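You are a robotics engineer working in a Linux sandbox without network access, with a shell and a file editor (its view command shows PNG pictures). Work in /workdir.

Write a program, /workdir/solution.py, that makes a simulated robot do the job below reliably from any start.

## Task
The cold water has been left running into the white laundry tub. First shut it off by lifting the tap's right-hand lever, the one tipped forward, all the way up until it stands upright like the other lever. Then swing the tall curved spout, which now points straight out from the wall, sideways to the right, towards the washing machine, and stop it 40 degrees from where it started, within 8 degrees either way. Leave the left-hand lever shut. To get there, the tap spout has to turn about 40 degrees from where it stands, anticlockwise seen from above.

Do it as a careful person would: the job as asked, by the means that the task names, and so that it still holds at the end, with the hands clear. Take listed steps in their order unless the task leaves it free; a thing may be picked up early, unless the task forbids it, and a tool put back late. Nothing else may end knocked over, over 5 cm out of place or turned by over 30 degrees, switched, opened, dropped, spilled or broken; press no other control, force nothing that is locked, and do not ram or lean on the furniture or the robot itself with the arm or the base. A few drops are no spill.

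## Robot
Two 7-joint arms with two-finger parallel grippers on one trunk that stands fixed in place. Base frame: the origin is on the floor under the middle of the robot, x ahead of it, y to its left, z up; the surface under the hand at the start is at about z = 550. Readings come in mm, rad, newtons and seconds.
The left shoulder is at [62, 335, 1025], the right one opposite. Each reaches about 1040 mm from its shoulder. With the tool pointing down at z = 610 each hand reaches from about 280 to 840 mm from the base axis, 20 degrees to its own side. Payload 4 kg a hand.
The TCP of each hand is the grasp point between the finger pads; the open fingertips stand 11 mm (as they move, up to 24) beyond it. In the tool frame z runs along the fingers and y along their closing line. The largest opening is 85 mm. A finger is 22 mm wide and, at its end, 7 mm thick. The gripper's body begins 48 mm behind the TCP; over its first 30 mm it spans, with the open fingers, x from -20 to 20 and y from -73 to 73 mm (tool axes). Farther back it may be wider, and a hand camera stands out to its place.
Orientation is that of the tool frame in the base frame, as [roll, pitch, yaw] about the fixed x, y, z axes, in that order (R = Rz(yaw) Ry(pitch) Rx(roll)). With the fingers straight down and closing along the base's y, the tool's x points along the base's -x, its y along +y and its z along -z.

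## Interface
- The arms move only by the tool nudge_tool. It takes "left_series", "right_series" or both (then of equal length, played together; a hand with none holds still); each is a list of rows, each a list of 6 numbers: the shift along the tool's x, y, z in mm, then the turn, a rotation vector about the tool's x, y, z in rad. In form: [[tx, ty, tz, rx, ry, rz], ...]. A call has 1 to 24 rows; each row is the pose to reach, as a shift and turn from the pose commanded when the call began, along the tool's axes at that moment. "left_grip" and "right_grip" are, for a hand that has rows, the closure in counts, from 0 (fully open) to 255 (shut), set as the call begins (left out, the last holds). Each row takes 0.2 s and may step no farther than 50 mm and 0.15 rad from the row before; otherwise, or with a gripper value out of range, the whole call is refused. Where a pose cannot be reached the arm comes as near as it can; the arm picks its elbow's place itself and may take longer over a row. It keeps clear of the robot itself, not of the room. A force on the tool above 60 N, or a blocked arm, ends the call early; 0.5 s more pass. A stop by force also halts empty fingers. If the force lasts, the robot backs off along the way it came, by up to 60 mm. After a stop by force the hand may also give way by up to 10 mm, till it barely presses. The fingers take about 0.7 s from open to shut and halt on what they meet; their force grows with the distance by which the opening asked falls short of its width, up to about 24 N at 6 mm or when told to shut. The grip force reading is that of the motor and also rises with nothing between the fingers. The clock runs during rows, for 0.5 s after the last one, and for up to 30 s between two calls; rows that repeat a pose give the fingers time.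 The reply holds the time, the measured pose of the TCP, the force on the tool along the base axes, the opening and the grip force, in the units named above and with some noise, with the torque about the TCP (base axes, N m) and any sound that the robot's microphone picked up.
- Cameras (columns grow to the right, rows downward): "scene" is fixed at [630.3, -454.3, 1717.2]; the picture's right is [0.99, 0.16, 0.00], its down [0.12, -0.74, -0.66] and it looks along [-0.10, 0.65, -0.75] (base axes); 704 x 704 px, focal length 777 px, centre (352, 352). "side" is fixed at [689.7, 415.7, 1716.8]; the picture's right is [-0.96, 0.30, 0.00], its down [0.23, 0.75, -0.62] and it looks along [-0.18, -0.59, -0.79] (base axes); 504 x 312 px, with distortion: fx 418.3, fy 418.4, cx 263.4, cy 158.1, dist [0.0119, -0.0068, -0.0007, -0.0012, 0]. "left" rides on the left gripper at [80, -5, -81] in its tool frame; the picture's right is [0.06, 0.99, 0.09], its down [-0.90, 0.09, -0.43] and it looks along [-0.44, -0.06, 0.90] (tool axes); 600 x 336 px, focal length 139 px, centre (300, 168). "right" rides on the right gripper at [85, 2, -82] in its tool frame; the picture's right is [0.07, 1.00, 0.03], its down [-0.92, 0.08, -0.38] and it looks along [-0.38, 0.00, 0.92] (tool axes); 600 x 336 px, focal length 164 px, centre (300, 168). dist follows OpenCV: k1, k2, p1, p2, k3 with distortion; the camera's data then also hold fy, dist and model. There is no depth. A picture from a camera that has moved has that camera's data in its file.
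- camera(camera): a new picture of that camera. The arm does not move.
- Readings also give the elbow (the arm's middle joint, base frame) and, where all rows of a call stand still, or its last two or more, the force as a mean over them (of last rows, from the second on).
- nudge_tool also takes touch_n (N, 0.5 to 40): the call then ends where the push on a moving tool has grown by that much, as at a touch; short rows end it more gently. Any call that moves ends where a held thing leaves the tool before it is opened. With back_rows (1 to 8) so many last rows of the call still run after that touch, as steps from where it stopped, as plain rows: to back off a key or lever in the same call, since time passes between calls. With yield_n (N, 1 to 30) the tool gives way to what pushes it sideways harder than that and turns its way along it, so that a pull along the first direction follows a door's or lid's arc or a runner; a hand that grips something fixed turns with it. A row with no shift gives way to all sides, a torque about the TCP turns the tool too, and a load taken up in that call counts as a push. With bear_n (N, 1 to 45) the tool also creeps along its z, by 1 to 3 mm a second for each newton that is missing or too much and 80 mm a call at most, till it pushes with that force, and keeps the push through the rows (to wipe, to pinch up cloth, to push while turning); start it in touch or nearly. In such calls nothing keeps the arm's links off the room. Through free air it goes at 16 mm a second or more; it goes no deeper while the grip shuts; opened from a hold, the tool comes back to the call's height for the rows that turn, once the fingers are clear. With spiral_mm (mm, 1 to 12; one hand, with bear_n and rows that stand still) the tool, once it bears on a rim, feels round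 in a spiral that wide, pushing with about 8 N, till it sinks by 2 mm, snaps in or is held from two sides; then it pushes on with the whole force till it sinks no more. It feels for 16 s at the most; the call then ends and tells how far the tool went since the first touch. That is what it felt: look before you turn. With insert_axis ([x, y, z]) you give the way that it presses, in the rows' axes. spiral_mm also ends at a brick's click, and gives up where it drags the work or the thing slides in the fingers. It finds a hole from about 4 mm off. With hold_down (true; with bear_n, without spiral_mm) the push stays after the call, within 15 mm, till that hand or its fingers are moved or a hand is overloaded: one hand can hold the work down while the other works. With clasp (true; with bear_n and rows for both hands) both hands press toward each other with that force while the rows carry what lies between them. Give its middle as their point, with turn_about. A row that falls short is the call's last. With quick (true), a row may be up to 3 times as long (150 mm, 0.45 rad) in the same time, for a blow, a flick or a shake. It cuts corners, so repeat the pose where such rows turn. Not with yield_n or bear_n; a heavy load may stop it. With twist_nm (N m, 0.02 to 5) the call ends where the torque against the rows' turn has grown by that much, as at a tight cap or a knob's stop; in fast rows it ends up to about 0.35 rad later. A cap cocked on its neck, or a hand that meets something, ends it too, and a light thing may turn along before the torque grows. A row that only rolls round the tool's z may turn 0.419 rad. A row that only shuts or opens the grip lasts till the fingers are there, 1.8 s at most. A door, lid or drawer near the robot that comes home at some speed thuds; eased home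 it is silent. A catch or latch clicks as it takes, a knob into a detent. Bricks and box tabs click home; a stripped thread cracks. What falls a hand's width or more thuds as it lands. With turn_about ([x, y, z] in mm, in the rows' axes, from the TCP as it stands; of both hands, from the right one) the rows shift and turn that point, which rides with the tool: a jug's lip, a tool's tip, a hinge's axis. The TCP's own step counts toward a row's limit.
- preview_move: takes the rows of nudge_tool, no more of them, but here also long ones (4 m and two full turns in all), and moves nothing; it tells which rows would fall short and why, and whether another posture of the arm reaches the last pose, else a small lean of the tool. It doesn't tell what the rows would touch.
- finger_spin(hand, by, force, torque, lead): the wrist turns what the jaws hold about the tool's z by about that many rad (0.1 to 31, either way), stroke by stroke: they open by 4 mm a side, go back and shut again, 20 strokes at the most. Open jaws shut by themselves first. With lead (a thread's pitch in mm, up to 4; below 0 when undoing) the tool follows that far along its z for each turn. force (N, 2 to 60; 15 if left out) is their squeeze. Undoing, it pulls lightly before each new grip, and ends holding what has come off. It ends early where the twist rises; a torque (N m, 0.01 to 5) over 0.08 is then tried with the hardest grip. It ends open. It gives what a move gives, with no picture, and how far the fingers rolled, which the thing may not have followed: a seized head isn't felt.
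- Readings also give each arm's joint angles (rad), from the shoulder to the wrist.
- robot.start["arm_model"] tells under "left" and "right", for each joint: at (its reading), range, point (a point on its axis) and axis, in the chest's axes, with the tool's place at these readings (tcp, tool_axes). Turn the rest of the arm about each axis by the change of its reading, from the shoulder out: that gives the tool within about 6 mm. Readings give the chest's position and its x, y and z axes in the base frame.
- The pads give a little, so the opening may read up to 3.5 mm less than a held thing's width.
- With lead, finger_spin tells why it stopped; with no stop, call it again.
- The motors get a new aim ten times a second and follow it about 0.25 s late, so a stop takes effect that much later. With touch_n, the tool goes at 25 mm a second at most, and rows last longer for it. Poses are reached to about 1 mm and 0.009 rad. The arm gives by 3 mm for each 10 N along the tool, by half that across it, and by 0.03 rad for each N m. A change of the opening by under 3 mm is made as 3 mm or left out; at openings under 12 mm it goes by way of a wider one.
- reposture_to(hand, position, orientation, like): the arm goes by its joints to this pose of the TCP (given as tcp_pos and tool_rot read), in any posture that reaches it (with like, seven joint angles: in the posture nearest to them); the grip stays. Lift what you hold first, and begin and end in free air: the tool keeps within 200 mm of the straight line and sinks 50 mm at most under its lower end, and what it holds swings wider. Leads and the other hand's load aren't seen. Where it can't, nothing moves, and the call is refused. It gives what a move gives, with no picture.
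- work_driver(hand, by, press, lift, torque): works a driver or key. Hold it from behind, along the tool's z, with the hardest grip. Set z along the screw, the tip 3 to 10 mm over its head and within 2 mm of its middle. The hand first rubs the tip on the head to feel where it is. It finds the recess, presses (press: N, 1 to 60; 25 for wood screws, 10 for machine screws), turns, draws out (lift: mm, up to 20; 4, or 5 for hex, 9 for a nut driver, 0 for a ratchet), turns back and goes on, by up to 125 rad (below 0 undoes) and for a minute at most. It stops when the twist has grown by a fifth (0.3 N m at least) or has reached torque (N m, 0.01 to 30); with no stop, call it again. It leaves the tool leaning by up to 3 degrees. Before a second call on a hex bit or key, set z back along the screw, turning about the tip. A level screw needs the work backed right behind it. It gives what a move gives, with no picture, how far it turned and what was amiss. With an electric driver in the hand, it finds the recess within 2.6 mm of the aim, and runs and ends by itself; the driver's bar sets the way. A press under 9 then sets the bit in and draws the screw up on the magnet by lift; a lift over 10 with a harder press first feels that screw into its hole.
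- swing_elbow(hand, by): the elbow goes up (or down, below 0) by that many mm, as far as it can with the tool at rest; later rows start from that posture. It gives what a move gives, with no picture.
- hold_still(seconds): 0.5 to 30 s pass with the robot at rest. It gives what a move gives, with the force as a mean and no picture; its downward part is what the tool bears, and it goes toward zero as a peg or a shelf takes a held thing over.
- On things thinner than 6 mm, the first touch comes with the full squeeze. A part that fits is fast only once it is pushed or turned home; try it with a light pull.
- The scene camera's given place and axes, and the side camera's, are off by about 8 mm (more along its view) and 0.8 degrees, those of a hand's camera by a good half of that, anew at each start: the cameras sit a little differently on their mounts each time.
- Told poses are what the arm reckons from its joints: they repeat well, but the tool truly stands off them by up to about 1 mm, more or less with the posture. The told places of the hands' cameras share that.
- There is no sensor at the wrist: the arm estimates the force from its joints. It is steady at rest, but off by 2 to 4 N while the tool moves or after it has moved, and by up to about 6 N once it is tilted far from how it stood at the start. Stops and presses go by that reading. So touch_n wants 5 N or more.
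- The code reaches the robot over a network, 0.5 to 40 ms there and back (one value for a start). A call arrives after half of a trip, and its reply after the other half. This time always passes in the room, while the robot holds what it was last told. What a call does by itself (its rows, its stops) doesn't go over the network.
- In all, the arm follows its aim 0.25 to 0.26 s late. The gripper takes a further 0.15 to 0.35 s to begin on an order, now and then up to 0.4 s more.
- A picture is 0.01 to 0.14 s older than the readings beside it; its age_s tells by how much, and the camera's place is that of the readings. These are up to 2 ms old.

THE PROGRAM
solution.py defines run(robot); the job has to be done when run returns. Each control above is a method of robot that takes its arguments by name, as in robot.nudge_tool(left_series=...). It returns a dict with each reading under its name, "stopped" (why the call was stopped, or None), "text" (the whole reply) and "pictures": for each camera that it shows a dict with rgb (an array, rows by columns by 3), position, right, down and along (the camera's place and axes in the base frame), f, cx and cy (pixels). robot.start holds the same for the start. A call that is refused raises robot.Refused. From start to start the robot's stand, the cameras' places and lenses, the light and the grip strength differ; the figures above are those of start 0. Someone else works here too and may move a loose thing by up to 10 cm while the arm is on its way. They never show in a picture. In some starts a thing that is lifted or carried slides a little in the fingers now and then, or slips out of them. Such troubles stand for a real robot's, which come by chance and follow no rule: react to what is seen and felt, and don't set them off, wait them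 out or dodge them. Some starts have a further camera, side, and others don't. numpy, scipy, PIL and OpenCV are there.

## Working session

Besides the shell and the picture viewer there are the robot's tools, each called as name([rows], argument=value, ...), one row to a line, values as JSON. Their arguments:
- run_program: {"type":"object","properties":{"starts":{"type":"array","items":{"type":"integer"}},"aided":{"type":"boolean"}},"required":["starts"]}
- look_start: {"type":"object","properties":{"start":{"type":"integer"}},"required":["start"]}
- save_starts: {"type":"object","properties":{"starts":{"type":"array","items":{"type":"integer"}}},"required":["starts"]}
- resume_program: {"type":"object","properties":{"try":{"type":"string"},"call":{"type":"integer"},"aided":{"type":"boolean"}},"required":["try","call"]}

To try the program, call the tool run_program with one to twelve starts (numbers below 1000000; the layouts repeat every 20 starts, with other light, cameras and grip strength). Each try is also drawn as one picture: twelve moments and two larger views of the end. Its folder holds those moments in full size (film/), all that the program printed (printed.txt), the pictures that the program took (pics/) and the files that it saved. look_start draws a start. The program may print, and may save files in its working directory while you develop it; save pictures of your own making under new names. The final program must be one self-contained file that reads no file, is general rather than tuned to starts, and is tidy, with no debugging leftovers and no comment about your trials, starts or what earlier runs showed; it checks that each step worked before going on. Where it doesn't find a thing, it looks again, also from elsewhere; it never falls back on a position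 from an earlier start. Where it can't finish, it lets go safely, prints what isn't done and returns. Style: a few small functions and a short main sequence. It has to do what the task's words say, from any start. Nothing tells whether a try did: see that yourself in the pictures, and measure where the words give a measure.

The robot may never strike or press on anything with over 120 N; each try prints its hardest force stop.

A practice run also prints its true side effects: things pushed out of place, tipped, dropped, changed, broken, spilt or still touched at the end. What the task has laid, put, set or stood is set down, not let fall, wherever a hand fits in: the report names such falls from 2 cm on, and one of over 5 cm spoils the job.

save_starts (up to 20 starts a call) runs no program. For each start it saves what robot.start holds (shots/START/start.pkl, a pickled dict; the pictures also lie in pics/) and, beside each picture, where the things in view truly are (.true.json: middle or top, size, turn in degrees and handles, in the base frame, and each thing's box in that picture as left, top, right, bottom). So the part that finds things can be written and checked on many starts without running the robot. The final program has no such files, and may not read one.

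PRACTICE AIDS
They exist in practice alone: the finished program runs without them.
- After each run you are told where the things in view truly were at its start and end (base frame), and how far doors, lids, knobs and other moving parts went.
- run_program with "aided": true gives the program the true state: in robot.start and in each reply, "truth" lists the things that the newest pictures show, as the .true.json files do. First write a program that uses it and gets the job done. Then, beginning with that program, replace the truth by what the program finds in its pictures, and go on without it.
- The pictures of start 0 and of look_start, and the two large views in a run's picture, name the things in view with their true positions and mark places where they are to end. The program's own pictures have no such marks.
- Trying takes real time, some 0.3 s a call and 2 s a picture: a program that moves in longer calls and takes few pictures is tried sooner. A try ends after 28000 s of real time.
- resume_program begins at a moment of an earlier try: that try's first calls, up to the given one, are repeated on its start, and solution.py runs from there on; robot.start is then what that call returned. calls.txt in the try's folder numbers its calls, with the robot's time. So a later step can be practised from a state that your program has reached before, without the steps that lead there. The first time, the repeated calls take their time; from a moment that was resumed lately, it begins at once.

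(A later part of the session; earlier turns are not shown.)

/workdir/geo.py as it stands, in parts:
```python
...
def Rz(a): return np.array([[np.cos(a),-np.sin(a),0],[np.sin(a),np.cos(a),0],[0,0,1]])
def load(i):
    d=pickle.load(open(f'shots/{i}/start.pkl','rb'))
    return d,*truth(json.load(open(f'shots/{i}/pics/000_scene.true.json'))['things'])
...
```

```bash
cd /workdir && cp main.py solution.py && sed -n 1,45p solution.py && sed -n 178,202p solution.py && sed -n 328,430p solution.py; awk 'length>100' solution.py; python -m pyflakes solution.py 2>&1 | head; python - <<'EOF'
import geo,glob,numpy as np
R=[]
for d in glob.glob('shots/*'):
    st,p,y,t=geo.load(int(d.split('/')[1]));L=lambda q:(np.array(q)-p)@geo.Rz(y)
    R.append(np.r_[L(t['tap spout']['handles'][0]),L(t['cold tap']['handles'][0])])
print(np.round(np.min(R,0),1),np.round(np.max(R,0),1))
EOF
```

```text
"""Shut the tap's right-hand lever, then swing its spout 40 degrees to the right.

The tap is found by fitting its shape to pictures; the right hand does all the work.
Tap frame: origin at the spout's foot, x towards the wall, y to the left, z up.
Lengths are in mm and angles in degrees. Pixels are complex numbers, column + 1j * row.
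"""
import numpy as np
from scipy.ndimage import gaussian_filter, map_coordinates, sobel
from scipy.optimize import least_squares
from scipy.spatial.transform import Rotation

SWING, SWING_SLACK = 40, 4
TRIES = 3
OPEN, SHUT = 0, 255
FINGER_EDGE = np.array([0.0, -7.0, 24.0])  # pushing edge of the shut fingers, tool frame

# The tap's shape, and where the fingers meet it.
ARCH_RADIUS, ARCH_START, OUTLET = 95.0, 163.0, 115.0
SPOUT_RADIUS, LEVER_RADIUS = 11.0, 5.8
LEVER_HUB, LEVER_LEAN = np.array([0.0, -63.0, -40.0]), 0.14
BLUE_CAP = np.array([0.0, -73.0, -40.0])
PUSH_RADIUS, GRIP_HEIGHT = 60.0, 143.0

# The space in front of the robot that is searched for the tap: middle and half size.
WORKSPACE = np.array([850.0, 50.0, 950.0]), np.array([180.0, 360.0, 60.0])

# The least scores at which a feature counts as seen.
MIN_STREAKS, MIN_OUTLINE, MIN_BLUE, MIN_WATER = 0.13, 0.33, 0.12, 0.035

# Hand poses near the robot to look round from, in the base frame: place, heading, pitch, roll.
LOOKOUTS = [([470, -300, 1200], 55, 10, 100),
            ([520, -140, 1250], 40, 15, 100),
            ([530, -340, 1080], 55, 5, 100)]

# Hand poses to look at the tap from, in the tap frame.
# Their different directions and rolls reveal how the camera sits on its mount.
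FAR_VIEW = ([-220, -260, 120], 60, 10, 100)
SIDE_VIEW = ([-190, -200, 110], 50, 8, 180)
FRONT_VIEW = ([-150, -125, 30], 12, 18, 180)
LEVER_VIEW = ([-130, -135, 30], 42, 0, 270)
CLEAR_VIEW = ([-200, -280, 130], 70, 5, 180)


class Trouble(Exception):
    """A step did not work."""

def search(views):
    """The pose in the workspace at which the spout best covers streaks of chrome, or None."""
    middle, span = WORKSPACE
    ranges = [np.arange(m - s, m + s + 1, 10) for m, s in zip(middle, span)]
    origins = np.stack(np.meshgrid(*ranges), axis=-1).reshape(-1, 3)
    yaws = np.arange(-12, 13, 6)
    score = np.zeros((len(yaws), len(origins)))
    for view in views:
        distance = np.linalg.norm(middle + spout()[0].mean(axis=0) - view.position)
        radius = SPOUT_RADIUS * view.f / distance
        streaks = view.slope ** 2 / (np.abs(view.slope) ** 2 + 0.02 ** 2)
        streaks = gaussian_filter(streaks, 0.6 * radius) - gaussian_filter(streaks, 2 * radius)
        for row, yaw in zip(score, yaws):
            pixels = view.project(origins[:, None] + spout(yaw)[0])
            along = np.exp(1j * np.angle(np.gradient(pixels, axis=1)))
            lengthwise = -(sample(streaks, pixels) / along ** 2).real
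            row += np.minimum(lengthwise, 0.2).mean(axis=1) / len(views)
    if score.max() < MIN_STREAKS:
        return None
    best_yaw, best_origin = np.unravel_index(score.argmax(), score.shape)
    return Tap(*origins[best_origin], yaws[best_yaw])


def soften(error, limit):

# ---------------------------------------------------------------- the job

def survey(hand, tap, *viewpoints):
    """Look from each viewpoint and improve the tap's pose by what is seen."""
    for viewpoint in viewpoints:
        hand.move(tap.pose(*viewpoint), right_grip=SHUT)
        hand.views.append(hand.look())
    return refine(hand.views, tap)


def locate(hand):
    """Find the tap in a pair of wide views, then confirm it from nearer by."""
    lookouts = [(np.array(point), aim(*angles)) for point, *angles in LOOKOUTS]
    wide = [View(hand.robot.start["pictures"]["scene"])]
    hand.reposture(lookouts[0])
    for lookout in lookouts:
        hand.move(lookout, right_grip=SHUT)
        wide.append(hand.look())
        rough = search(wide[-2:])
        if rough is None:
            continue
        tap = survey(hand, rough, FAR_VIEW, SIDE_VIEW)
        if spout_score(hand.views, tap) > MIN_OUTLINE:
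            return tap
        hand.views.clear()
        hand.move(rough.pose(*FAR_VIEW))
    raise Trouble("the tap was not found")


def lift_lever(hand, tap, force):
    """Push the lever up along its arc. Returns whether its stop was felt at the upright place."""
    hand.move(push_pose(tap, 92, back=65))
    blocked = hand.follow(push_pose(tap, 92), step=5, touch_n=15)
    blocked = blocked or hand.follow(*(push_pose(tap, tilt) for tilt in range(88, 7, -4)))
    point, turn = hand.pose()
    felt = not blocked and hand.follow((point + 22 * tap.to_wall, turn), step=2, touch_n=force)
    short = (push_pose(tap, 0)[0] - hand.pose()[0]) @ tap.to_wall
    hand.move((point - 65 * tap.to_wall, turn), tap.pose(*LEVER_VIEW), tap.pose(*SIDE_VIEW))
    return bool(felt) and short < 5


def shut_water(hand, tap):
    """Shut the cold lever. Returns the tap's pose as measured from close by."""
    for attempt in range(TRIES):
        tap = survey(hand, tap, FRONT_VIEW, LEVER_VIEW)
        if spout_score(hand.views[-1:], tap) < MIN_OUTLINE:
            continue
        if lift_lever(hand, tap, force=12 + 8 * attempt) and not water_runs(hand.look(), tap):
            return tap
    raise Trouble("the cold lever was not found upright with the water off")


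def carry_spout(hand, tap, swing):
    """Take the spout by its end where it stands, lead it round to the goal and let go."""
    hand.move(grip_pose(tap, swing, back=70), right_grip=OPEN)
    blocked = hand.follow(grip_pose(tap, swing), step=5, touch_n=15)
    if not blocked and abs(hand.grip(SHUT) - 2 * SPOUT_RADIUS) < 8:
        hand.follow(*(grip_pose(tap, angle) for angle in np.linspace(swing, SWING, 21)[1:]))
    if not any(hand.grip(OPEN) > 70 for _ in range(TRIES)):
        raise Trouble("the fingers did not open")
    point, turn = hand.pose()
    hand.move((point - turn.apply([0, 0, 75]), turn), step=20)


def swing_spout(hand, tap):
    """Swing the spout until the pictures show it at the goal. Returns the angle seen."""
    swing = 0
    for _ in range(TRIES):
        carry_spout(hand, tap, swing)
        views = [hand.look()]
        hand.move(tap.pose(*CLEAR_VIEW))
        swing = read_swing(views + [hand.look()], tap)
        if swing is None:
            hand.move(tap.pose(*FAR_VIEW))
            swing = read_swing([hand.look()], tap)
            hand.move(tap.pose(*CLEAR_VIEW))
        if swing is None:
            raise Trouble("the spout's angle could not be seen")
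        if abs(swing - SWING) <= SWING_SLACK:
            return swing
    raise Trouble(f"the spout stands at {swing} degrees")


def run(robot):
    hand = Hand(robot)
    undone = "shutting off the water and swinging the spout"
    try:
        tap = locate(hand)
        tap = shut_water(hand, tap)
        undone = "swinging the spout"
        swing = swing_spout(hand, tap)
        print(f"Done: the water is off and the spout has turned by {swing} degrees.")
    except (Trouble, robot.Refused) as trouble:
        hand.let_go()
        print(f"Not done: {undone}, because {trouble}.")
    thread = np.linspace([-2 * ARCH_RADIUS, 0, OUTLET - 10], [-2 * ARCH_RADIUS, 0, OUTLET - 130], 25)
python3.13: No module named pyflakes
[-190.6   -0.   142.   -62.   -72.7  -18. ] [-189.4    0.   144.   -60.5  -71.3  -17. ]
```

run_program(starts=[204860,731201,55922,918343,367484,480125,642706,129067,853948,276389])

```text
start 204860: the program ran to its end; ended at 60 s after 26 calls; force stops 0; side effects: none; picture: runs/016_start204860/film.png
truly, at the start (base frame, mm): cold tap middle [780.0, 4.0, 917.0], turned to 70.0 degrees (shut 0.0, open 85.0); tap spout middle [723.0, 69.0, 1130.0], turned to 0.0 degrees (shut 0.0, open 60.0)
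truly, at the end (base frame, mm): cold tap middle [799.0, 3.0, 930.0], turned to -0.0 degrees (shut 0.0, open 85.0); tap spout middle [740.0, 19.0, 1130.0], turned to 39.8 degrees (shut 0.0, open 60.0); laundry tablet middle [639.0, -330.0, 864.0], turned -86.0 degrees; washer hot valve middle [763.0, -422.0, 1088.0], turned to 90.0 degrees (shut 0.0, open 90.0); laundry tablet middle [642.0, -378.0, 864.0], turned -77.0 degrees; laundry tablet tray middle [642.0, -378.0, 859.0], turned -86.0 degrees; laundry tablet middle [646.0, -426.0, 864.0], turned -68.0 degrees; washer cold valve middle [760.0, -522.0, 1088.0], turned to 90.0 degrees (shut 0.0, open 90.0); hot tap middle [803.0, 130.0, 930.0], turned to 0.0 degrees (shut 0.0, open 85.0); painters rag middle [476.0, -571.0, 852.0], its own corners [[346.0, -467.0, 852.0], [369.0, -701.0, 852.0], [607.0, -676.0, 852.0], [582.0, -442.0, 852.0]], 100% lying open
truly, parts that move: cold tap turns from 0 (shut) to 85 (open) degrees: 70 at the start, -0 to 70 on the way, -0 at the end; tap spout turns from 0 (shut) to 60 (open) degrees: 0 at the start, 0 to 39.8 on the way, 39.8 at the end; washer hot valve turns from 0 (shut) to 90 (open) degrees: 90 at the start, 90 to 90 on the way, 90 at the end; washer cold valve turns from 0 (shut) to 90 (open) degrees: 90 at the start, 90 to 90 on the way, 90 at the end; hot tap turns from 0 (shut) to 85 (open) degrees: 0 at the start, 0 to 0 on the way, 0 at the end
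Done: the water is off and the spout has turned by 39 degrees.

start 731201: the program ran to its end; ended at 59 s after 26 calls; force stops 0; side effects: none; picture: runs/016_start731201/film.png
truly, at the start (base frame, mm): cold tap middle [861.0, 48.0, 913.0], turned to 70.0 degrees (shut 0.0, open 85.0); tap spout middle [809.0, 117.0, 1126.0], turned to 0.0 degrees (shut 0.0, open 60.0)
truly, at the end (base frame, mm): cold tap middle [880.0, 46.0, 926.0], turned to -0.0 degrees (shut 0.0, open 85.0); tap spout middle [822.0, 65.0, 1126.0], turned to 40.4 degrees (shut 0.0, open 60.0); laundry tablet middle [697.0, -276.0, 860.0], turned -90.0 degrees; washer hot valve middle [815.0, -376.0, 1084.0], turned to 90.0 degrees (shut 0.0, open 90.0); laundry tablet middle [697.0, -324.0, 860.0], turned -81.0 degrees; laundry tablet tray middle [697.0, -324.0, 855.0], turned -90.0 degrees; laundry tablet middle [697.0, -372.0, 860.0], turned -72.0 degrees; washer cold valve middle [804.0, -476.0, 1084.0], turned to 90.0 degrees (shut 0.0, open 90.0); hot tap middle [893.0, 172.0, 926.0], turned to 0.0 degrees (shut 0.0, open 85.0); painters rag middle [517.0, -505.0, 848.0], its own corners [[395.0, -391.0, 848.0], [402.0, -627.0, 848.0], [641.0, -618.0, 848.0], [632.0, -383.0, 848.0]], 100% lying open
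truly, parts that move: cold tap turns from 0 (shut) to 85 (open) degrees: 70 at the start, -0 to 70 on the way, -0 at the end; tap spout turns from 0 (shut) to 60 (open) degrees: 0 at the start, -0.1 to 40.4 on the way, 40.4 at the end; washer hot valve turns from 0 (shut) to 90 (open) degrees: 90 at the start, 90 to 90 on the way, 90 at the end; washer cold valve turns from 0 (shut) to 90 (open) degrees: 90 at the start, 90 to 90 on the way, 90 at the end; hot tap turns from 0 (shut) to 85 (open) degrees: 0 at the start, 0 to 0 on the way, 0 at the end
Done: the water is off and the spout has turned by 40 degrees.

start 55922: the program ran to its end; ended at 59 s after 26 calls; force stops 0; side effects: none; picture: runs/016_start55922/film.png
truly, at the start (base frame, mm): cold tap middle [819.0, 3.0, 911.0], turned to 70.0 degrees (shut 0.0, open 85.0); tap spout middle [757.0, 64.0, 1124.0], turned to 0.0 degrees (shut 0.0, open 60.0)
truly, at the end (base frame, mm): cold tap middle [838.0, 3.0, 924.0], turned to -0.0 degrees (shut 0.0, open 85.0); tap spout middle [778.0, 14.0, 1124.0], turned to 40.0 degrees (shut 0.0, open 60.0); laundry tablet middle [704.0, -341.0, 859.0], turned -81.0 degrees; washer hot valve middle [835.0, -423.0, 1082.0], turned to 90.0 degrees (shut 0.0, open 90.0); laundry tablet middle [711.0, -389.0, 859.0], turned -72.0 degrees; laundry tablet tray middle [711.0, -389.0, 854.0], turned -81.0 degrees; laundry tablet middle [718.0, -436.0, 859.0], turned -63.0 degrees; washer cold valve middle [840.0, -523.0, 1082.0], turned to 90.0 degrees (shut 0.0, open 90.0); hot tap middle [833.0, 131.0, 924.0], turned to 0.0 degrees (shut 0.0, open 85.0); painters rag middle [560.0, -594.0, 847.0], its own corners [[423.0, -500.0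, 847.0], [464.0, -732.0, 847.0], [699.0, -688.0, 847.0], [656.0, -457.0, 847.0]], 100% lying open
truly, parts that move: cold tap turns from 0 (shut) to 85 (open) degrees: 70 at the start, -0 to 70 on the way, -0 at the end; tap spout turns from 0 (shut) to 60 (open) degrees: 0 at the start, 0 to 40 on the way, 40 at the end; washer hot valve turns from 0 (shut) to 90 (open) degrees: 90 at the start, 90 to 90 on the way, 90 at the end; washer cold valve turns from 0 (shut) to 90 (open) degrees: 90 at the start, 90 to 90 on the way, 90 at the end; hot tap turns from 0 (shut) to 85 (open) degrees: 0 at the start, 0 to 0 on the way, 0 at the end
Done: the water is off and the spout has turned by 40 degrees.

start 918343: the program ran to its end; ended at 63 s after 26 calls; force stops 0; side effects: none; picture: runs/016_start918343/film.png
truly, at the start (base frame, mm): cold tap middle [826.0, 80.0, 926.0], turned to 70.0 degrees (shut 0.0, open 85.0); tap spout middle [762.0, 138.0, 1139.0], turned to 0.0 degrees (shut 0.0, open 60.0)
truly, at the end (base frame, mm): cold tap middle [845.0, 82.0, 940.0], turned to -0.0 degrees (shut 0.0, open 85.0); tap spout middle [785.0, 90.0, 1139.0], turned to 40.6 degrees (shut 0.0, open 60.0); laundry tablet middle [729.0, -269.0, 874.0], turned -79.0 degrees; washer hot valve middle [864.0, -344.0, 1098.0], turned to 90.0 degrees (shut 0.0, open 90.0); laundry tablet middle [738.0, -316.0, 874.0], turned -70.0 degrees; laundry tablet tray middle [738.0, -316.0, 869.0], turned -79.0 degrees; laundry tablet middle [748.0, -363.0, 874.0], turned -61.0 degrees; washer cold valve middle [874.0, -444.0, 1098.0], turned to 90.0 degrees (shut 0.0, open 90.0); hot tap middle [833.0, 209.0, 940.0], turned to 0.0 degrees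 (shut 0.0, open 85.0); painters rag middle [598.0, -529.0, 862.0], its own corners [[456.0, -441.0, 862.0], [509.0, -671.0, 862.0], [741.0, -616.0, 862.0], [686.0, -387.0, 862.0]], 100% lying open
truly, parts that move: cold tap turns from 0 (shut) to 85 (open) degrees: 70 at the start, -0 to 70 on the way, -0 at the end; tap spout turns from 0 (shut) to 60 (open) degrees: 0 at the start, 0 to 40.6 on the way, 40.6 at the end; washer hot valve turns from 0 (shut) to 90 (open) degrees: 90 at the start, 90 to 90 on the way, 90 at the end; washing machine soap drawer slides from 0 (shut) to 200 (open) mm: 0 at the start, 0 to 0 on the way, 0 at the end; washer cold valve turns from 0 (shut) to 90 (open) degrees: 90 at the start, 90 to 90 on the way, 90 at the end; hot tap turns from 0 (shut) to 85 (open) degrees: 0 at the start, 0 to 0 on the way, 0 at the end
Done: the water is off and the spout has turned by 40 degrees.

start 367484: the program ran to its end; ended at 60 s after 26 calls; force stops 0; side effects: none; picture: runs/016_start367484/film.png
truly, at the start (base frame, mm): cold tap middle [865.0, -60.0, 917.0], turned to 70.0 degrees (shut 0.0, open 85.0); tap spout middle [812.0, 9.0, 1130.0], turned to 0.0 degrees (shut 0.0, open 60.0)
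truly, at the end (base frame, mm): cold tap middle [884.0, -62.0, 931.0], turned to -0.0 degrees (shut 0.0, open 85.0); tap spout middle [825.0, -43.0, 1130.0], turned to 39.9 degrees (shut 0.0, open 60.0); laundry tablet middle [704.0, -385.0, 865.0], turned -89.0 degrees; washer hot valve middle [824.0, -484.0, 1088.0], turned to 90.0 degrees (shut 0.0, open 90.0); laundry tablet middle [705.0, -433.0, 865.0], turned -80.0 degrees; laundry tablet tray middle [705.0, -433.0, 860.0], turned -89.0 degrees; laundry tablet middle [706.0, -481.0, 865.0], turned -71.0 degrees; washer cold valve middle [814.0, -584.0, 1088.0], turned to 90.0 degrees (shut 0.0, open 90.0); hot tap middle [895.0, 65.0, 931.0], turned to 0.0 degrees (shut 0.0, open 85.0); painters rag middle [528.0, -617.0, 853.0], its own corners [[404.0, -504.0, 853.0], [414.0, -740.0, 853.0], [653.0, -729.0, 853.0], [641.0, -494.0, 853.0]], 100% lying open
truly, parts that move: cold tap turns from 0 (shut) to 85 (open) degrees: 70 at the start, -0 to 70 on the way, -0 at the end; tap spout turns from 0 (shut) to 60 (open) degrees: 0 at the start, -0.1 to 39.9 on the way, 39.9 at the end; washer hot valve turns from 0 (shut) to 90 (open) degrees: 90 at the start, 90 to 90 on the way, 90 at the end; washer cold valve turns from 0 (shut) to 90 (open) degrees: 90 at the start, 90 to 90 on the way, 90 at the end; hot tap turns from 0 (shut) to 85 (open) degrees: 0 at the start, 0 to 0 on the way, 0 at the end
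Done: the water is off and the spout has turned by 39 degrees.

start 480125: the program ran to its end; ended at 58 s after 26 calls; force stops 0; side effects: none; picture: runs/016_start480125/film.png
truly, at the start (base frame, mm): cold tap middle [807.0, -141.0, 918.0], turned to 70.0 degrees (shut 0.0, open 85.0); tap spout middle [756.0, -71.0, 1131.0], turned to 0.0 degrees (shut 0.0, open 60.0)
truly, at the end (base frame, mm): cold tap middle [826.0, -144.0, 931.0], turned to -0.0 degrees (shut 0.0, open 85.0); tap spout middle [769.0, -123.0, 1131.0], turned to 40.2 degrees (shut 0.0, open 60.0); laundry tablet middle [637.0, -462.0, 866.0], turned -91.0 degrees; washer hot valve middle [753.0, -564.0, 1089.0], turned to 90.0 degrees (shut 0.0, open 90.0); laundry tablet middle [636.0, -510.0, 866.0], turned -82.0 degrees; laundry tablet tray middle [636.0, -510.0, 861.0], turned -91.0 degrees; laundry tablet middle [636.0, -558.0, 866.0], turned -73.0 degrees; washer cold valve middle [741.0, -663.0, 1089.0], turned to 90.0 degrees (shut 0.0, open 90.0); hot tap middle [841.0, -17.0, 931.0], turned to 0.0 degrees (shut 0.0, open 85.0); painters rag middle [453.0, -687.0, 854.0], its own corners [[333.0, -572.0, 854.0], [336.0, -808.0, 854.0], [575.0, -803.0, 854.0], [570.0, -568.0, 854.0]], 100% lying open
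truly, parts that move: cold tap turns from 0 (shut) to 85 (open) degrees: 70 at the start, -0 to 70 on the way, -0 at the end; tap spout turns from 0 (shut) to 60 (open) degrees: 0 at the start, 0 to 40.2 on the way, 40.2 at the end; washer hot valve turns from 0 (shut) to 90 (open) degrees: 90 at the start, 90 to 90 on the way, 90 at the end; hot tap turns from 0 (shut) to 85 (open) degrees: 0 at the start, 0 to 0 on the way, 0 at the end; washer cold valve turns from 0 (shut) to 90 (open) degrees: 90 at the start, 90 to 90 on the way, 90 at the end
Done: the water is off and the spout has turned by 40 degrees.

start 642706: the program ran to its end; ended at 58 s after 26 calls; force stops 0; side effects: none; picture: runs/016_start642706/film.png
truly, at the start (base frame, mm): cold tap middle [801.0, 67.0, 911.0], turned to 70.0 degrees (shut 0.0, open 85.0); tap spout middle [741.0, 129.0, 1124.0], turned to 0.0 degrees (shut 0.0, open 60.0)
truly, at the end (base frame, mm): cold tap middle [821.0, 68.0, 925.0], turned to -0.0 degrees (shut 0.0, open 85.0); tap spout middle [760.0, 80.0, 1124.0], turned to 39.7 degrees (shut 0.0, open 60.0); laundry tablet middle [679.0, -274.0, 859.0], turned -83.0 degrees; washer hot valve middle [809.0, -359.0, 1083.0], turned to 90.0 degrees (shut 0.0, open 90.0); laundry tablet middle [685.0, -322.0, 859.0], turned -74.0 degrees; laundry tablet tray middle [685.0, -322.0, 854.0], turned -83.0 degrees; laundry tablet middle [691.0, -370.0, 859.0], turned -65.0 degrees; washer cold valve middle [811.0, -459.0, 1083.0], turned to 90.0 degrees (shut 0.0, open 90.0); hot tap middle [818.0, 195.0, 925.0], turned to 0.0 degrees (shut 0.0, open 85.0); painters rag middle [530.0, -524.0, 847.0], its own corners [[395.0,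 -427.0, 847.0], [431.0, -660.0, 847.0], [667.0, -621.0, 847.0], [628.0, -389.0, 847.0]], 100% lying open
truly, parts that move: cold tap turns from 0 (shut) to 85 (open) degrees: 70 at the start, -0 to 70 on the way, -0 at the end; tap spout turns from 0 (shut) to 60 (open) degrees: 0 at the start, 0 to 39.7 on the way, 39.7 at the end; washer hot valve turns from 0 (shut) to 90 (open) degrees: 90 at the start, 90 to 90 on the way, 90 at the end; washer cold valve turns from 0 (shut) to 90 (open) degrees: 90 at the start, 90 to 90 on the way, 90 at the end; hot tap turns from 0 (shut) to 85 (open) degrees: 0 at the start, 0 to 0 on the way, 0 at the end
Done: the water is off and the spout has turned by 40 degrees.

start 129067: the program ran to its end; ended at 59 s after 26 calls; force stops 0; side effects: none; picture: runs/016_start129067/film.png
truly, at the start (base frame, mm): cold tap middle [809.0, -50.0, 915.0], turned to 70.0 degrees (shut 0.0, open 85.0); tap spout middle [751.0, 15.0, 1127.0], turned to 0.0 degrees (shut 0.0, open 60.0)
truly, at the end (base frame, mm): cold tap middle [828.0, -50.0, 928.0], turned to -0.0 degrees (shut 0.0, open 85.0); tap spout middle [769.0, -36.0, 1127.0], turned to 40.3 degrees (shut 0.0, open 60.0); laundry tablet middle [673.0, -386.0, 862.0], turned -85.0 degrees; washer hot valve middle [799.0, -476.0, 1086.0], turned to 90.0 degrees (shut 0.0, open 90.0); laundry tablet middle [677.0, -434.0, 862.0], turned -76.0 degrees; laundry tablet tray middle [677.0, -434.0, 857.0], turned -85.0 degrees; laundry tablet middle [682.0, -481.0, 862.0], turned -67.0 degrees; washer cold valve middle [798.0, -576.0, 1086.0], turned to 90.0 degrees (shut 0.0, open 90.0); hot tap middle [830.0, 77.0, 928.0], turned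 to 0.0 degrees (shut 0.0, open 85.0); painters rag middle [514.0, -629.0, 850.0], its own corners [[383.0, -527.0, 850.0], [410.0, -761.0, 850.0], [647.0, -732.0, 850.0], [618.0, -498.0, 850.0]], 100% lying open
truly, parts that move: cold tap turns from 0 (shut) to 85 (open) degrees: 70 at the start, -0 to 70 on the way, -0 at the end; tap spout turns from 0 (shut) to 60 (open) degrees: 0 at the start, 0 to 40.3 on the way, 40.3 at the end; washer hot valve turns from 0 (shut) to 90 (open) degrees: 90 at the start, 90 to 90 on the way, 90 at the end; washer cold valve turns from 0 (shut) to 90 (open) degrees: 90 at the start, 90 to 90 on the way, 90 at the end; hot tap turns from 0 (shut) to 85 (open) degrees: 0 at the start, 0 to 0 on the way, 0 at the end
Done: the water is off and the spout has turned by 40 degrees.

start 853948: the program ran to its end; ended at 61 s after 26 calls; force stops 0; side effects: none; picture: runs/016_start853948/film.png
truly, at the start (base frame, mm): cold tap middle [854.0, 89.0, 923.0], turned to 70.0 degrees (shut 0.0, open 85.0); tap spout middle [791.0, 148.0, 1136.0], turned to 0.0 degrees (shut 0.0, open 60.0)
truly, at the end (base frame, mm): cold tap middle [874.0, 90.0, 936.0], turned to -0.0 degrees (shut 0.0, open 85.0); tap spout middle [813.0, 99.0, 1136.0], turned to 40.4 degrees (shut 0.0, open 60.0); laundry tablet middle [749.0, -258.0, 871.0], turned -80.0 degrees; washer hot valve middle [882.0, -337.0, 1094.0], turned to 90.0 degrees (shut 0.0, open 90.0); laundry tablet middle [757.0, -306.0, 871.0], turned -71.0 degrees; laundry tablet tray middle [757.0, -306.0, 866.0], turned -80.0 degrees; laundry tablet middle [765.0, -353.0, 871.0], turned -62.0 degrees; washer cold valve middle [889.0, -437.0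, 1094.0], turned to 90.0 degrees (shut 0.0, open 90.0); hot tap middle [865.0, 217.0, 936.0], turned to 0.0 degrees (shut 0.0, open 85.0); painters rag middle [611.0, -515.0, 859.0], its own corners [[471.0, -424.0, 859.0], [519.0, -655.0, 859.0], [753.0, -605.0, 859.0], [703.0, -375.0, 859.0]], 100% lying open
truly, parts that move: cold tap turns from 0 (shut) to 85 (open) degrees: 70 at the start, -0 to 70 on the way, -0 at the end; tap spout turns from 0 (shut) to 60 (open) degrees: 0 at the start, 0 to 40.4 on the way, 40.4 at the end; washer hot valve turns from 0 (shut) to 90 (open) degrees: 90 at the start, 90 to 90 on the way, 90 at the end; washing machine soap drawer slides from 0 (shut) to 200 (open) mm: 0 at the start, 0 to 0 on the way, 0 at the end; washer cold valve turns from 0 (shut) to 90 (open) degrees: 90 at the start, 90 to 90 on the way, 90 at the end; hot tap turns from 0 (shut) to 85 (open) degrees: 0 at the start, 0 to 0 on the way, 0 at the end
Done: the water is off and the spout has turned by 40 degrees.

start 276389: the program ran to its end; ended at 59 s after 26 calls; force stops 0; side effects: none; picture: runs/016_start276389/film.png
truly, at the start (base frame, mm): cold tap middle [836.0, -27.0, 918.0], turned to 70.0 degrees (shut 0.0, open 85.0); tap spout middle [777.0, 36.0, 1131.0], turned to 0.0 degrees (shut 0.0, open 60.0)
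truly, at the end (base frame, mm): cold tap middle [855.0, -27.0, 932.0], turned to -0.0 degrees (shut 0.0, open 85.0); tap spout middle [796.0, -14.0, 1131.0], turned to 40.1 degrees (shut 0.0, open 60.0); laundry tablet middle [711.0, -367.0, 866.0], turned -83.0 degrees; washer hot valve middle [840.0, -453.0, 1090.0], turned to 90.0 degrees (shut 0.0, open 90.0); laundry tablet middle [717.0, -415.0, 866.0], turned -74.0 degrees; laundry tablet tray middle [717.0, -415.0, 861.0], turned -83.0 degrees; laundry tablet middle [722.0, -463.0, 866.0], turned -65.0 degrees; washer cold valve middle [841.0, -553.0, 1090.0], turned to 90.0 degrees (shut 0.0, open 90.0); hot tap middle [854.0, 101.0, 932.0], turned to 0.0 degrees (shut 0.0, open 85.0); painters rag middle [559.0, -616.0, 854.0], its own corners [[425.0, -517.0, 854.0], [459.0, -750.0, 854.0], [695.0, -714.0, 854.0], [659.0, -481.0, 854.0]], 100% lying open
truly, parts that move: cold tap turns from 0 (shut) to 85 (open) degrees: 70 at the start, -0 to 70 on the way, -0 at the end; tap spout turns from 0 (shut) to 60 (open) degrees: 0 at the start, 0 to 40.1 on the way, 40.1 at the end; washer hot valve turns from 0 (shut) to 90 (open) degrees: 90 at the start, 90 to 90 on the way, 90 at the end; washer cold valve turns from 0 (shut) to 90 (open) degrees: 90 at the start, 90 to 90 on the way, 90 at the end; hot tap turns from 0 (shut) to 85 (open) degrees: 0 at the start, 0 to 0 on the way, 0 at the end
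Done: the water is off and the spout has turned by 40 degrees.
```

run_program(starts=[590210,314671,77732,965413,428854,183295,706536,849977,21418,532659])

```text
start 590210: the program ran to its end; ended at 59 s after 26 calls; force stops 0; side effects: none; picture: runs/017_start590210/film.png
truly, at the start (base frame, mm): cold tap middle [843.0, -7.0, 925.0], turned to 70.0 degrees (shut 0.0, open 85.0); tap spout middle [788.0, 60.0, 1138.0], turned to 0.0 degrees (shut 0.0, open 60.0)
truly, at the end (base frame, mm): cold tap middle [862.0, -9.0, 939.0], turned to -0.0 degrees (shut 0.0, open 85.0); tap spout middle [803.0, 8.0, 1138.0], turned to 40.5 degrees (shut 0.0, open 60.0); laundry tablet middle [693.0, -338.0, 873.0], turned -87.0 degrees; washer hot valve middle [815.0, -433.0, 1096.0], turned to 90.0 degrees (shut 0.0, open 90.0); laundry tablet middle [695.0, -385.0, 873.0], turned -78.0 degrees; laundry tablet tray middle [695.0, -385.0, 868.0], turned -87.0 degrees; laundry tablet middle [697.0, -433.0, 873.0], turned -69.0 degrees; washer cold valve middle [809.0, -533.0, 1096.0], turned to 90.0 degrees (shut 0.0, open 90.0); hot tap middle [870.0, 119.0, 939.0], turned to 0.0 degrees (shut 0.0, open 85.0); painters rag middle [523.0, -574.0, 861.0], its own corners [[396.0, -466.0, 861.0], [413.0, -701.0, 861.0], [652.0, -682.0, 861.0], [633.0, -448.0, 861.0]], 100% lying open
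truly, parts that move: cold tap turns from 0 (shut) to 85 (open) degrees: 70 at the start, -0 to 70 on the way, -0 at the end; tap spout turns from 0 (shut) to 60 (open) degrees: 0 at the start, -0.1 to 40.5 on the way, 40.5 at the end; washer hot valve turns from 0 (shut) to 90 (open) degrees: 90 at the start, 90 to 90 on the way, 90 at the end; washer cold valve turns from 0 (shut) to 90 (open) degrees: 90 at the start, 90 to 90 on the way, 90 at the end; washing machine soap drawer slides from 0 (shut) to 200 (open) mm: 0 at the start, 0 to 0 on the way, 0 at the end; hot tap turns from 0 (shut) to 85 (open) degrees: 0 at the start, 0 to 0 on the way, 0 at the end
Done: the water is off and the spout has turned by 40 degrees.

start 314671: the program ran to its end; ended at 58 s after 26 calls; force stops 0; side effects: none; picture: runs/017_start314671/film.png
truly, at the start (base frame, mm): cold tap middle [824.0, 120.0, 908.0], turned to 70.0 degrees (shut 0.0, open 85.0); tap spout middle [761.0, 179.0, 1121.0], turned to 0.0 degrees (shut 0.0, open 60.0)
truly, at the end (base frame, mm): cold tap middle [844.0, 121.0, 921.0], turned to -0.0 degrees (shut 0.0, open 85.0); tap spout middle [783.0, 130.0, 1121.0], turned to 40.4 degrees (shut 0.0, open 60.0); laundry tablet middle [721.0, -228.0, 855.0], turned -80.0 degrees; washer hot valve middle [855.0, -305.0, 1079.0], turned to 90.0 degrees (shut 0.0, open 90.0); laundry tablet middle [730.0, -275.0, 855.0], turned -71.0 degrees; laundry tablet tray middle [730.0, -275.0, 850.0], turned -80.0 degrees; laundry tablet middle [739.0, -322.0, 855.0], turned -62.0 degrees; washer cold valve middle [863.0, -405.0, 1079.0], turned to 90.0 degrees (shut 0.0, open 90.0); hot tap middle [834.0, 248.0,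 921.0], turned to 0.0 degrees (shut 0.0, open 85.0); painters rag middle [586.0, -485.0, 843.0], its own corners [[445.0, -395.0, 843.0], [495.0, -626.0, 843.0], [728.0, -575.0, 843.0], [677.0, -345.0, 843.0]], 100% lying open
truly, parts that move: cold tap turns from 0 (shut) to 85 (open) degrees: 70 at the start, -0 to 70 on the way, -0 at the end; tap spout turns from 0 (shut) to 60 (open) degrees: 0 at the start, 0 to 40.4 on the way, 40.4 at the end; washer hot valve turns from 0 (shut) to 90 (open) degrees: 90 at the start, 90 to 90 on the way, 90 at the end; washer cold valve turns from 0 (shut) to 90 (open) degrees: 90 at the start, 90 to 90 on the way, 90 at the end; washing machine soap drawer slides from 0 (shut) to 200 (open) mm: 0 at the start, 0 to 0 on the way, 0 at the end; hot tap turns from 0 (shut) to 85 (open) degrees: 0 at the start, 0 to 0 on the way, 0 at the end
Done: the water is off and the spout has turned by 40 degrees.

start 77732: the program ran to its end; ended at 61 s after 26 calls; force stops 0; side effects: none; picture: runs/017_start77732/film.png
truly, at the start (base frame, mm): cold tap middle [867.0, 62.0, 925.0], turned to 70.0 degrees (shut 0.0, open 85.0); tap spout middle [802.0, 120.0, 1138.0], turned to 0.0 degrees (shut 0.0, open 60.0)
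truly, at the end (base frame, mm): cold tap middle [886.0, 64.0, 939.0], turned to -0.0 degrees (shut 0.0, open 85.0); tap spout middle [825.0, 72.0, 1138.0], turned to 39.8 degrees (shut 0.0, open 60.0); laundry tablet middle [771.0, -288.0, 873.0], turned -78.0 degrees; washer hot valve middle [906.0, -362.0, 1096.0], turned to 90.0 degrees (shut 0.0, open 90.0); laundry tablet middle [781.0, -335.0, 873.0], turned -69.0 degrees; laundry tablet tray middle [781.0, -335.0, 868.0], turned -78.0 degrees; laundry tablet middle [790.0, -382.0, 873.0], turned -60.0 degrees; washer cold valve middle [916.0, -462.0, 1096.0], turned to 90.0 degrees (shut 0.0, open 90.0); hot tap middle [874.0, 191.0, 939.0], turned to 0.0 degrees (shut 0.0, open 85.0); painters rag middle [641.0, -548.0, 861.0], its own corners [[498.0, -461.0, 861.0], [552.0, -691.0, 861.0], [784.0, -634.0, 861.0], [729.0, -406.0, 861.0]], 100% lying open
truly, parts that move: cold tap turns from 0 (shut) to 85 (open) degrees: 70 at the start, -0 to 70 on the way, -0 at the end; tap spout turns from 0 (shut) to 60 (open) degrees: 0 at the start, -0.1 to 39.8 on the way, 39.8 at the end; washing machine soap drawer slides from 0 (shut) to 200 (open) mm: 0 at the start, 0 to 0 on the way, 0 at the end; washer hot valve turns from 0 (shut) to 90 (open) degrees: 90 at the start, 90 to 90 on the way, 90 at the end; washer cold valve turns from 0 (shut) to 90 (open) degrees: 90 at the start, 90 to 90 on the way, 90 at the end; hot tap turns from 0 (shut) to 85 (open) degrees: 0 at the start, 0 to 0 on the way, 0 at the end
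Done: the water is off and the spout has turned by 40 degrees.

start 965413: the program ran to its end; ended at 57 s after 26 calls; force stops 0; side effects: none; picture: runs/017_start965413/film.png
truly, at the start (base frame, mm): cold tap middle [853.0, -11.0, 924.0], turned to 70.0 degrees (shut 0.0, open 85.0); tap spout middle [796.0, 54.0, 1137.0], turned to 0.0 degrees (shut 0.0, open 60.0)
truly, at the end (base frame, mm): cold tap middle [873.0, -11.0, 938.0], turned to -0.0 degrees (shut 0.0, open 85.0); tap spout middle [813.0, 3.0, 1137.0], turned to 40.2 degrees (shut 0.0, open 60.0); laundry tablet middle [718.0, -347.0, 872.0], turned -85.0 degrees; washer hot valve middle [844.0, -437.0, 1095.0], turned to 90.0 degrees (shut 0.0, open 90.0); laundry tablet middle [722.0, -395.0, 872.0], turned -76.0 degrees; laundry tablet tray middle [722.0, -395.0, 867.0], turned -85.0 degrees; laundry tablet middle [726.0, -443.0, 872.0], turned -67.0 degrees; washer cold valve middle [842.0, -537.0, 1095.0], turned to 90.0 degrees (shut 0.0, open 90.0); hot tap middle [875.0, 116.0, 938.0], turned to 0.0 degrees (shut 0.0, open 85.0); painters rag middle [559.0, -591.0, 860.0], its own corners [[427.0, -488.0, 860.0], [454.0, -722.0, 860.0], [691.0, -693.0, 860.0], [662.0, -460.0, 860.0]], 100% lying open
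truly, parts that move: cold tap turns from 0 (shut) to 85 (open) degrees: 70 at the start, -0 to 70 on the way, -0 at the end; tap spout turns from 0 (shut) to 60 (open) degrees: 0 at the start, 0 to 40.2 on the way, 40.2 at the end; washer hot valve turns from 0 (shut) to 90 (open) degrees: 90 at the start, 90 to 90 on the way, 90 at the end; washing machine soap drawer slides from 0 (shut) to 200 (open) mm: 0 at the start, 0 to 0 on the way, 0 at the end; washer cold valve turns from 0 (shut) to 90 (open) degrees: 90 at the start, 90 to 90 on the way, 90 at the end; hot tap turns from 0 (shut) to 85 (open) degrees: 0 at the start, 0 to 0 on the way, 0 at the end
Done: the water is off and the spout has turned by 40 degrees.

start 428854: the program ran to its end; ended at 59 s after 26 calls; force stops 0; side effects: none; picture: runs/017_start428854/film.png
truly, at the start (base frame, mm): cold tap middle [833.0, 43.0, 925.0], turned to 70.0 degrees (shut 0.0, open 85.0); tap spout middle [771.0, 103.0, 1137.0], turned to 0.0 degrees (shut 0.0, open 60.0)
truly, at the end (base frame, mm): cold tap middle [852.0, 44.0, 938.0], turned to -0.0 degrees (shut 0.0, open 85.0); tap spout middle [792.0, 54.0, 1137.0], turned to 40.1 degrees (shut 0.0, open 60.0); laundry tablet middle [724.0, -303.0, 872.0], turned -81.0 degrees; washer hot valve middle [857.0, -382.0, 1096.0], turned to 90.0 degrees (shut 0.0, open 90.0); laundry tablet middle [732.0, -350.0, 872.0], turned -72.0 degrees; laundry tablet tray middle [732.0, -350.0, 867.0], turned -81.0 degrees; laundry tablet middle [740.0, -397.0, 872.0], turned -63.0 degrees; washer cold valve middle [863.0, -482.0, 1096.0], turned to 90.0 degrees (shut 0.0, open 90.0); hot tap middle [844.0, 172.0, 938.0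], turned to 0.0 degrees (shut 0.0, open 85.0); painters rag middle [584.0, -558.0, 860.0], its own corners [[445.0, -466.0, 860.0], [491.0, -697.0, 860.0], [725.0, -650.0, 860.0], [678.0, -419.0, 860.0]], 100% lying open
truly, parts that move: cold tap turns from 0 (shut) to 85 (open) degrees: 70 at the start, -0 to 70 on the way, -0 at the end; tap spout turns from 0 (shut) to 60 (open) degrees: 0 at the start, 0 to 40.1 on the way, 40.1 at the end; washer hot valve turns from 0 (shut) to 90 (open) degrees: 90 at the start, 90 to 90 on the way, 90 at the end; washing machine soap drawer slides from 0 (shut) to 200 (open) mm: 0 at the start, 0 to 0 on the way, 0 at the end; washer cold valve turns from 0 (shut) to 90 (open) degrees: 90 at the start, 90 to 90 on the way, 90 at the end; hot tap turns from 0 (shut) to 85 (open) degrees: 0 at the start, 0 to 0 on the way, 0 at the end
Done: the water is off and the spout has turned by 40 degrees.

start 183295: the program ran to its end; ended at 61 s after 26 calls; force stops 0; side effects: none; picture: runs/017_start183295/film.png
truly, at the start (base frame, mm): cold tap middle [831.0, 82.0, 919.0], turned to 70.0 degrees (shut 0.0, open 85.0); tap spout middle [769.0, 143.0, 1131.0], turned to 0.0 degrees (shut 0.0, open 60.0)
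truly, at the end (base frame, mm): cold tap middle [850.0, 84.0, 932.0], turned to -0.0 degrees (shut 0.0, open 85.0); tap spout middle [790.0, 93.0, 1131.0], turned to 40.4 degrees (shut 0.0, open 60.0); laundry tablet middle [721.0, -263.0, 866.0], turned -81.0 degrees; washer hot valve middle [854.0, -343.0, 1090.0], turned to 90.0 degrees (shut 0.0, open 90.0); laundry tablet middle [729.0, -311.0, 866.0], turned -72.0 degrees; laundry tablet tray middle [729.0, -311.0, 861.0], turned -81.0 degrees; laundry tablet middle [737.0, -358.0, 866.0], turned -63.0 degrees; washer cold valve middle [860.0, -443.0, 1090.0], turned to 90.0 degrees (shut 0.0, open 90.0); hot tap middle [843.0, 211.0, 932.0], turned to 0.0 degrees (shut 0.0, open 85.0); painters rag middle [581.0, -518.0, 854.0], its own corners [[442.0, -426.0, 854.0], [487.0, -657.0, 854.0], [721.0, -610.0, 854.0], [675.0, -380.0, 854.0]], 100% lying open
truly, parts that move: cold tap turns from 0 (shut) to 85 (open) degrees: 70 at the start, -0 to 70 on the way, -0 at the end; tap spout turns from 0 (shut) to 60 (open) degrees: 0 at the start, 0 to 40.4 on the way, 40.4 at the end; washer hot valve turns from 0 (shut) to 90 (open) degrees: 90 at the start, 90 to 90 on the way, 90 at the end; washer cold valve turns from 0 (shut) to 90 (open) degrees: 90 at the start, 90 to 90 on the way, 90 at the end; washing machine soap drawer slides from 0 (shut) to 200 (open) mm: 0 at the start, 0 to 0 on the way, 0 at the end; hot tap turns from 0 (shut) to 85 (open) degrees: 0 at the start, 0 to 0 on the way, 0 at the end
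Done: the water is off and the spout has turned by 40 degrees.

start 706536: the program ran to its end; ended at 62 s after 26 calls; force stops 0; side effects: none; picture: runs/017_start706536/film.png
truly, at the start (base frame, mm): cold tap middle [871.0, 74.0, 913.0], turned to 70.0 degrees (shut 0.0, open 85.0); tap spout middle [806.0, 131.0, 1126.0], turned to 0.0 degrees (shut 0.0, open 60.0)
truly, at the end (base frame, mm): cold tap middle [890.0, 76.0, 927.0], turned to -0.0 degrees (shut 0.0, open 85.0); tap spout middle [829.0, 83.0, 1126.0], turned to 40.5 degrees (shut 0.0, open 60.0); laundry tablet middle [777.0, -276.0, 861.0], turned -78.0 degrees; washer hot valve middle [913.0, -350.0, 1085.0], turned to 90.0 degrees (shut 0.0, open 90.0); laundry tablet middle [787.0, -323.0, 861.0], turned -69.0 degrees; laundry tablet tray middle [787.0, -323.0, 856.0], turned -78.0 degrees; laundry tablet middle [796.0, -370.0, 861.0], turned -60.0 degrees; washer cold valve middle [923.0, -450.0, 1085.0], turned to 90.0 degrees (shut 0.0, open 90.0); hot tap middle [877.0, 203.0, 927.0], turned to 0.0 degrees (shut 0.0, open 85.0); painters rag middle [648.0, -537.0, 849.0], its own corners [[505.0, -451.0, 849.0], [560.0, -681.0, 849.0], [792.0, -623.0, 849.0], [735.0, -395.0, 849.0]], 100% lying open
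truly, parts that move: cold tap turns from 0 (shut) to 85 (open) degrees: 70 at the start, -0 to 70 on the way, -0 at the end; tap spout turns from 0 (shut) to 60 (open) degrees: 0 at the start, 0 to 40.5 on the way, 40.5 at the end; washing machine soap drawer slides from 0 (shut) to 200 (open) mm: 0 at the start, 0 to 0 on the way, 0 at the end; washer hot valve turns from 0 (shut) to 90 (open) degrees: 90 at the start, 90 to 90 on the way, 90 at the end; washer cold valve turns from 0 (shut) to 90 (open) degrees: 90 at the start, 90 to 90 on the way, 90 at the end; hot tap turns from 0 (shut) to 85 (open) degrees: 0 at the start, 0 to 0 on the way, 0 at the end
Done: the water is off and the spout has turned by 40 degrees.

start 849977: the program ran to its end; ended at 58 s after 26 calls; force stops 0; side effects: none; picture: runs/017_start849977/film.png
truly, at the start (base frame, mm): cold tap middle [860.0, 4.0, 909.0], turned to 70.0 degrees (shut 0.0, open 85.0); tap spout middle [802.0, 69.0, 1122.0], turned to 0.0 degrees (shut 0.0, open 60.0)
truly, at the end (base frame, mm): cold tap middle [880.0, 4.0, 923.0], turned to -0.0 degrees (shut 0.0, open 85.0); tap spout middle [820.0, 19.0, 1122.0], turned to 39.8 degrees (shut 0.0, open 60.0); laundry tablet middle [726.0, -333.0, 857.0], turned -85.0 degrees; washer hot valve middle [853.0, -422.0, 1080.0], turned to 90.0 degrees (shut 0.0, open 90.0); laundry tablet middle [731.0, -380.0, 857.0], turned -76.0 degrees; laundry tablet tray middle [731.0, -380.0, 852.0], turned -85.0 degrees; laundry tablet middle [735.0, -428.0, 857.0], turned -67.0 degrees; washer cold valve middle [852.0, -522.0, 1080.0], turned to 90.0 degrees (shut 0.0, open 90.0); hot tap middle [881.0, 131.0, 923.0], turned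 to 0.0 degrees (shut 0.0, open 85.0); painters rag middle [568.0, -577.0, 845.0], its own corners [[436.0, -475.0, 845.0], [464.0, -709.0, 845.0], [701.0, -679.0, 845.0], [671.0, -445.0, 845.0]], 100% lying open
truly, parts that move: cold tap turns from 0 (shut) to 85 (open) degrees: 70 at the start, -0 to 70 on the way, -0 at the end; tap spout turns from 0 (shut) to 60 (open) degrees: 0 at the start, 0 to 39.9 on the way, 39.8 at the end; washer hot valve turns from 0 (shut) to 90 (open) degrees: 90 at the start, 90 to 90 on the way, 90 at the end; washer cold valve turns from 0 (shut) to 90 (open) degrees: 90 at the start, 90 to 90 on the way, 90 at the end; hot tap turns from 0 (shut) to 85 (open) degrees: 0 at the start, 0 to 0 on the way, 0 at the end; washing machine soap drawer slides from 0 (shut) to 200 (open) mm: 0 at the start, 0 to 0 on the way, 0 at the end
Done: the water is off and the spout has turned by 40 degrees.

start 21418: the program ran to its end; ended at 59 s after 26 calls; force stops 0; side effects: none; picture: runs/017_start21418/film.png
truly, at the start (base frame, mm): cold tap middle [842.0, 47.0, 919.0], turned to 70.0 degrees (shut 0.0, open 85.0); tap spout middle [780.0, 107.0, 1131.0], turned to 0.0 degrees (shut 0.0, open 60.0)
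truly, at the end (base frame, mm): cold tap middle [861.0, 48.0, 932.0], turned to -0.0 degrees (shut 0.0, open 85.0); tap spout middle [801.0, 58.0, 1131.0], turned to 39.8 degrees (shut 0.0, open 60.0); laundry tablet middle [734.0, -299.0, 866.0], turned -80.0 degrees; washer hot valve middle [866.0, -379.0, 1090.0], turned to 90.0 degrees (shut 0.0, open 90.0); laundry tablet middle [741.0, -346.0, 866.0], turned -71.0 degrees; laundry tablet tray middle [741.0, -346.0, 861.0], turned -80.0 degrees; laundry tablet middle [749.0, -394.0, 866.0], turned -62.0 degrees; washer cold valve middle [873.0, -479.0, 1090.0], turned to 90.0 degrees (shut 0.0, open 90.0); hot tap middle [853.0, 175.0, 932.0], turned to 0.0 degrees (shut 0.0, open 85.0); painters rag middle [594.0, -555.0, 854.0], its own corners [[455.0, -462.0, 854.0], [500.0, -694.0, 854.0], [735.0, -646.0, 854.0], [687.0, -416.0, 854.0]], 100% lying open
truly, parts that move: cold tap turns from 0 (shut) to 85 (open) degrees: 70 at the start, -0 to 70 on the way, -0 at the end; tap spout turns from 0 (shut) to 60 (open) degrees: 0 at the start, 0 to 39.8 on the way, 39.8 at the end; washer hot valve turns from 0 (shut) to 90 (open) degrees: 90 at the start, 90 to 90 on the way, 90 at the end; washing machine soap drawer slides from 0 (shut) to 200 (open) mm: 0 at the start, 0 to 0 on the way, 0 at the end; washer cold valve turns from 0 (shut) to 90 (open) degrees: 90 at the start, 90 to 90 on the way, 90 at the end; hot tap turns from 0 (shut) to 85 (open) degrees: 0 at the start, 0 to 0 on the way, 0 at the end
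Done: the water is off and the spout has turned by 40 degrees.

start 532659: the program ran to its end; ended at 60 s after 26 calls; force stops 0; side effects: none; picture: runs/017_start532659/film.png
truly, at the start (base frame, mm): cold tap middle [833.0, 36.0, 927.0], turned to 70.0 degrees (shut 0.0, open 85.0); tap spout middle [770.0, 96.0, 1140.0], turned to 0.0 degrees (shut 0.0, open 60.0)
truly, at the end (base frame, mm): cold tap middle [852.0, 37.0, 941.0], turned to -0.0 degrees (shut 0.0, open 85.0); tap spout middle [792.0, 47.0, 1140.0], turned to 40.3 degrees (shut 0.0, open 60.0); laundry tablet middle [725.0, -310.0, 875.0], turned -80.0 degrees; washer hot valve middle [858.0, -390.0, 1098.0], turned to 90.0 degrees (shut 0.0, open 90.0); laundry tablet middle [733.0, -357.0, 875.0], turned -71.0 degrees; laundry tablet tray middle [733.0, -357.0, 870.0], turned -80.0 degrees; laundry tablet middle [741.0, -405.0, 875.0], turned -62.0 degrees; washer cold valve middle [864.0, -489.0, 1098.0], turned to 90.0 degrees (shut 0.0, open 90.0); hot tap middle [844.0, 164.0, 941.0], turned to 0.0 degrees (shut 0.0, open 85.0); painters rag middle [585.0, -566.0, 863.0], its own corners [[446.0, -474.0, 863.0], [492.0, -705.0, 863.0], [726.0, -657.0, 863.0], [678.0, -427.0, 863.0]], 100% lying open
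truly, parts that move: cold tap turns from 0 (shut) to 85 (open) degrees: 70 at the start, -0 to 70 on the way, -0 at the end; tap spout turns from 0 (shut) to 60 (open) degrees: 0 at the start, 0 to 40.3 on the way, 40.3 at the end; washer hot valve turns from 0 (shut) to 90 (open) degrees: 90 at the start, 90 to 90 on the way, 90 at the end; washing machine soap drawer slides from 0 (shut) to 200 (open) mm: 0 at the start, 0 to 0 on the way, 0 at the end; washer cold valve turns from 0 (shut) to 90 (open) degrees: 90 at the start, 90 to 90 on the way, 90 at the end; hot tap turns from 0 (shut) to 85 (open) degrees: 0 at the start, 0 to 0 on the way, 0 at the end
Done: the water is off and the spout has turned by 40 degrees.
```

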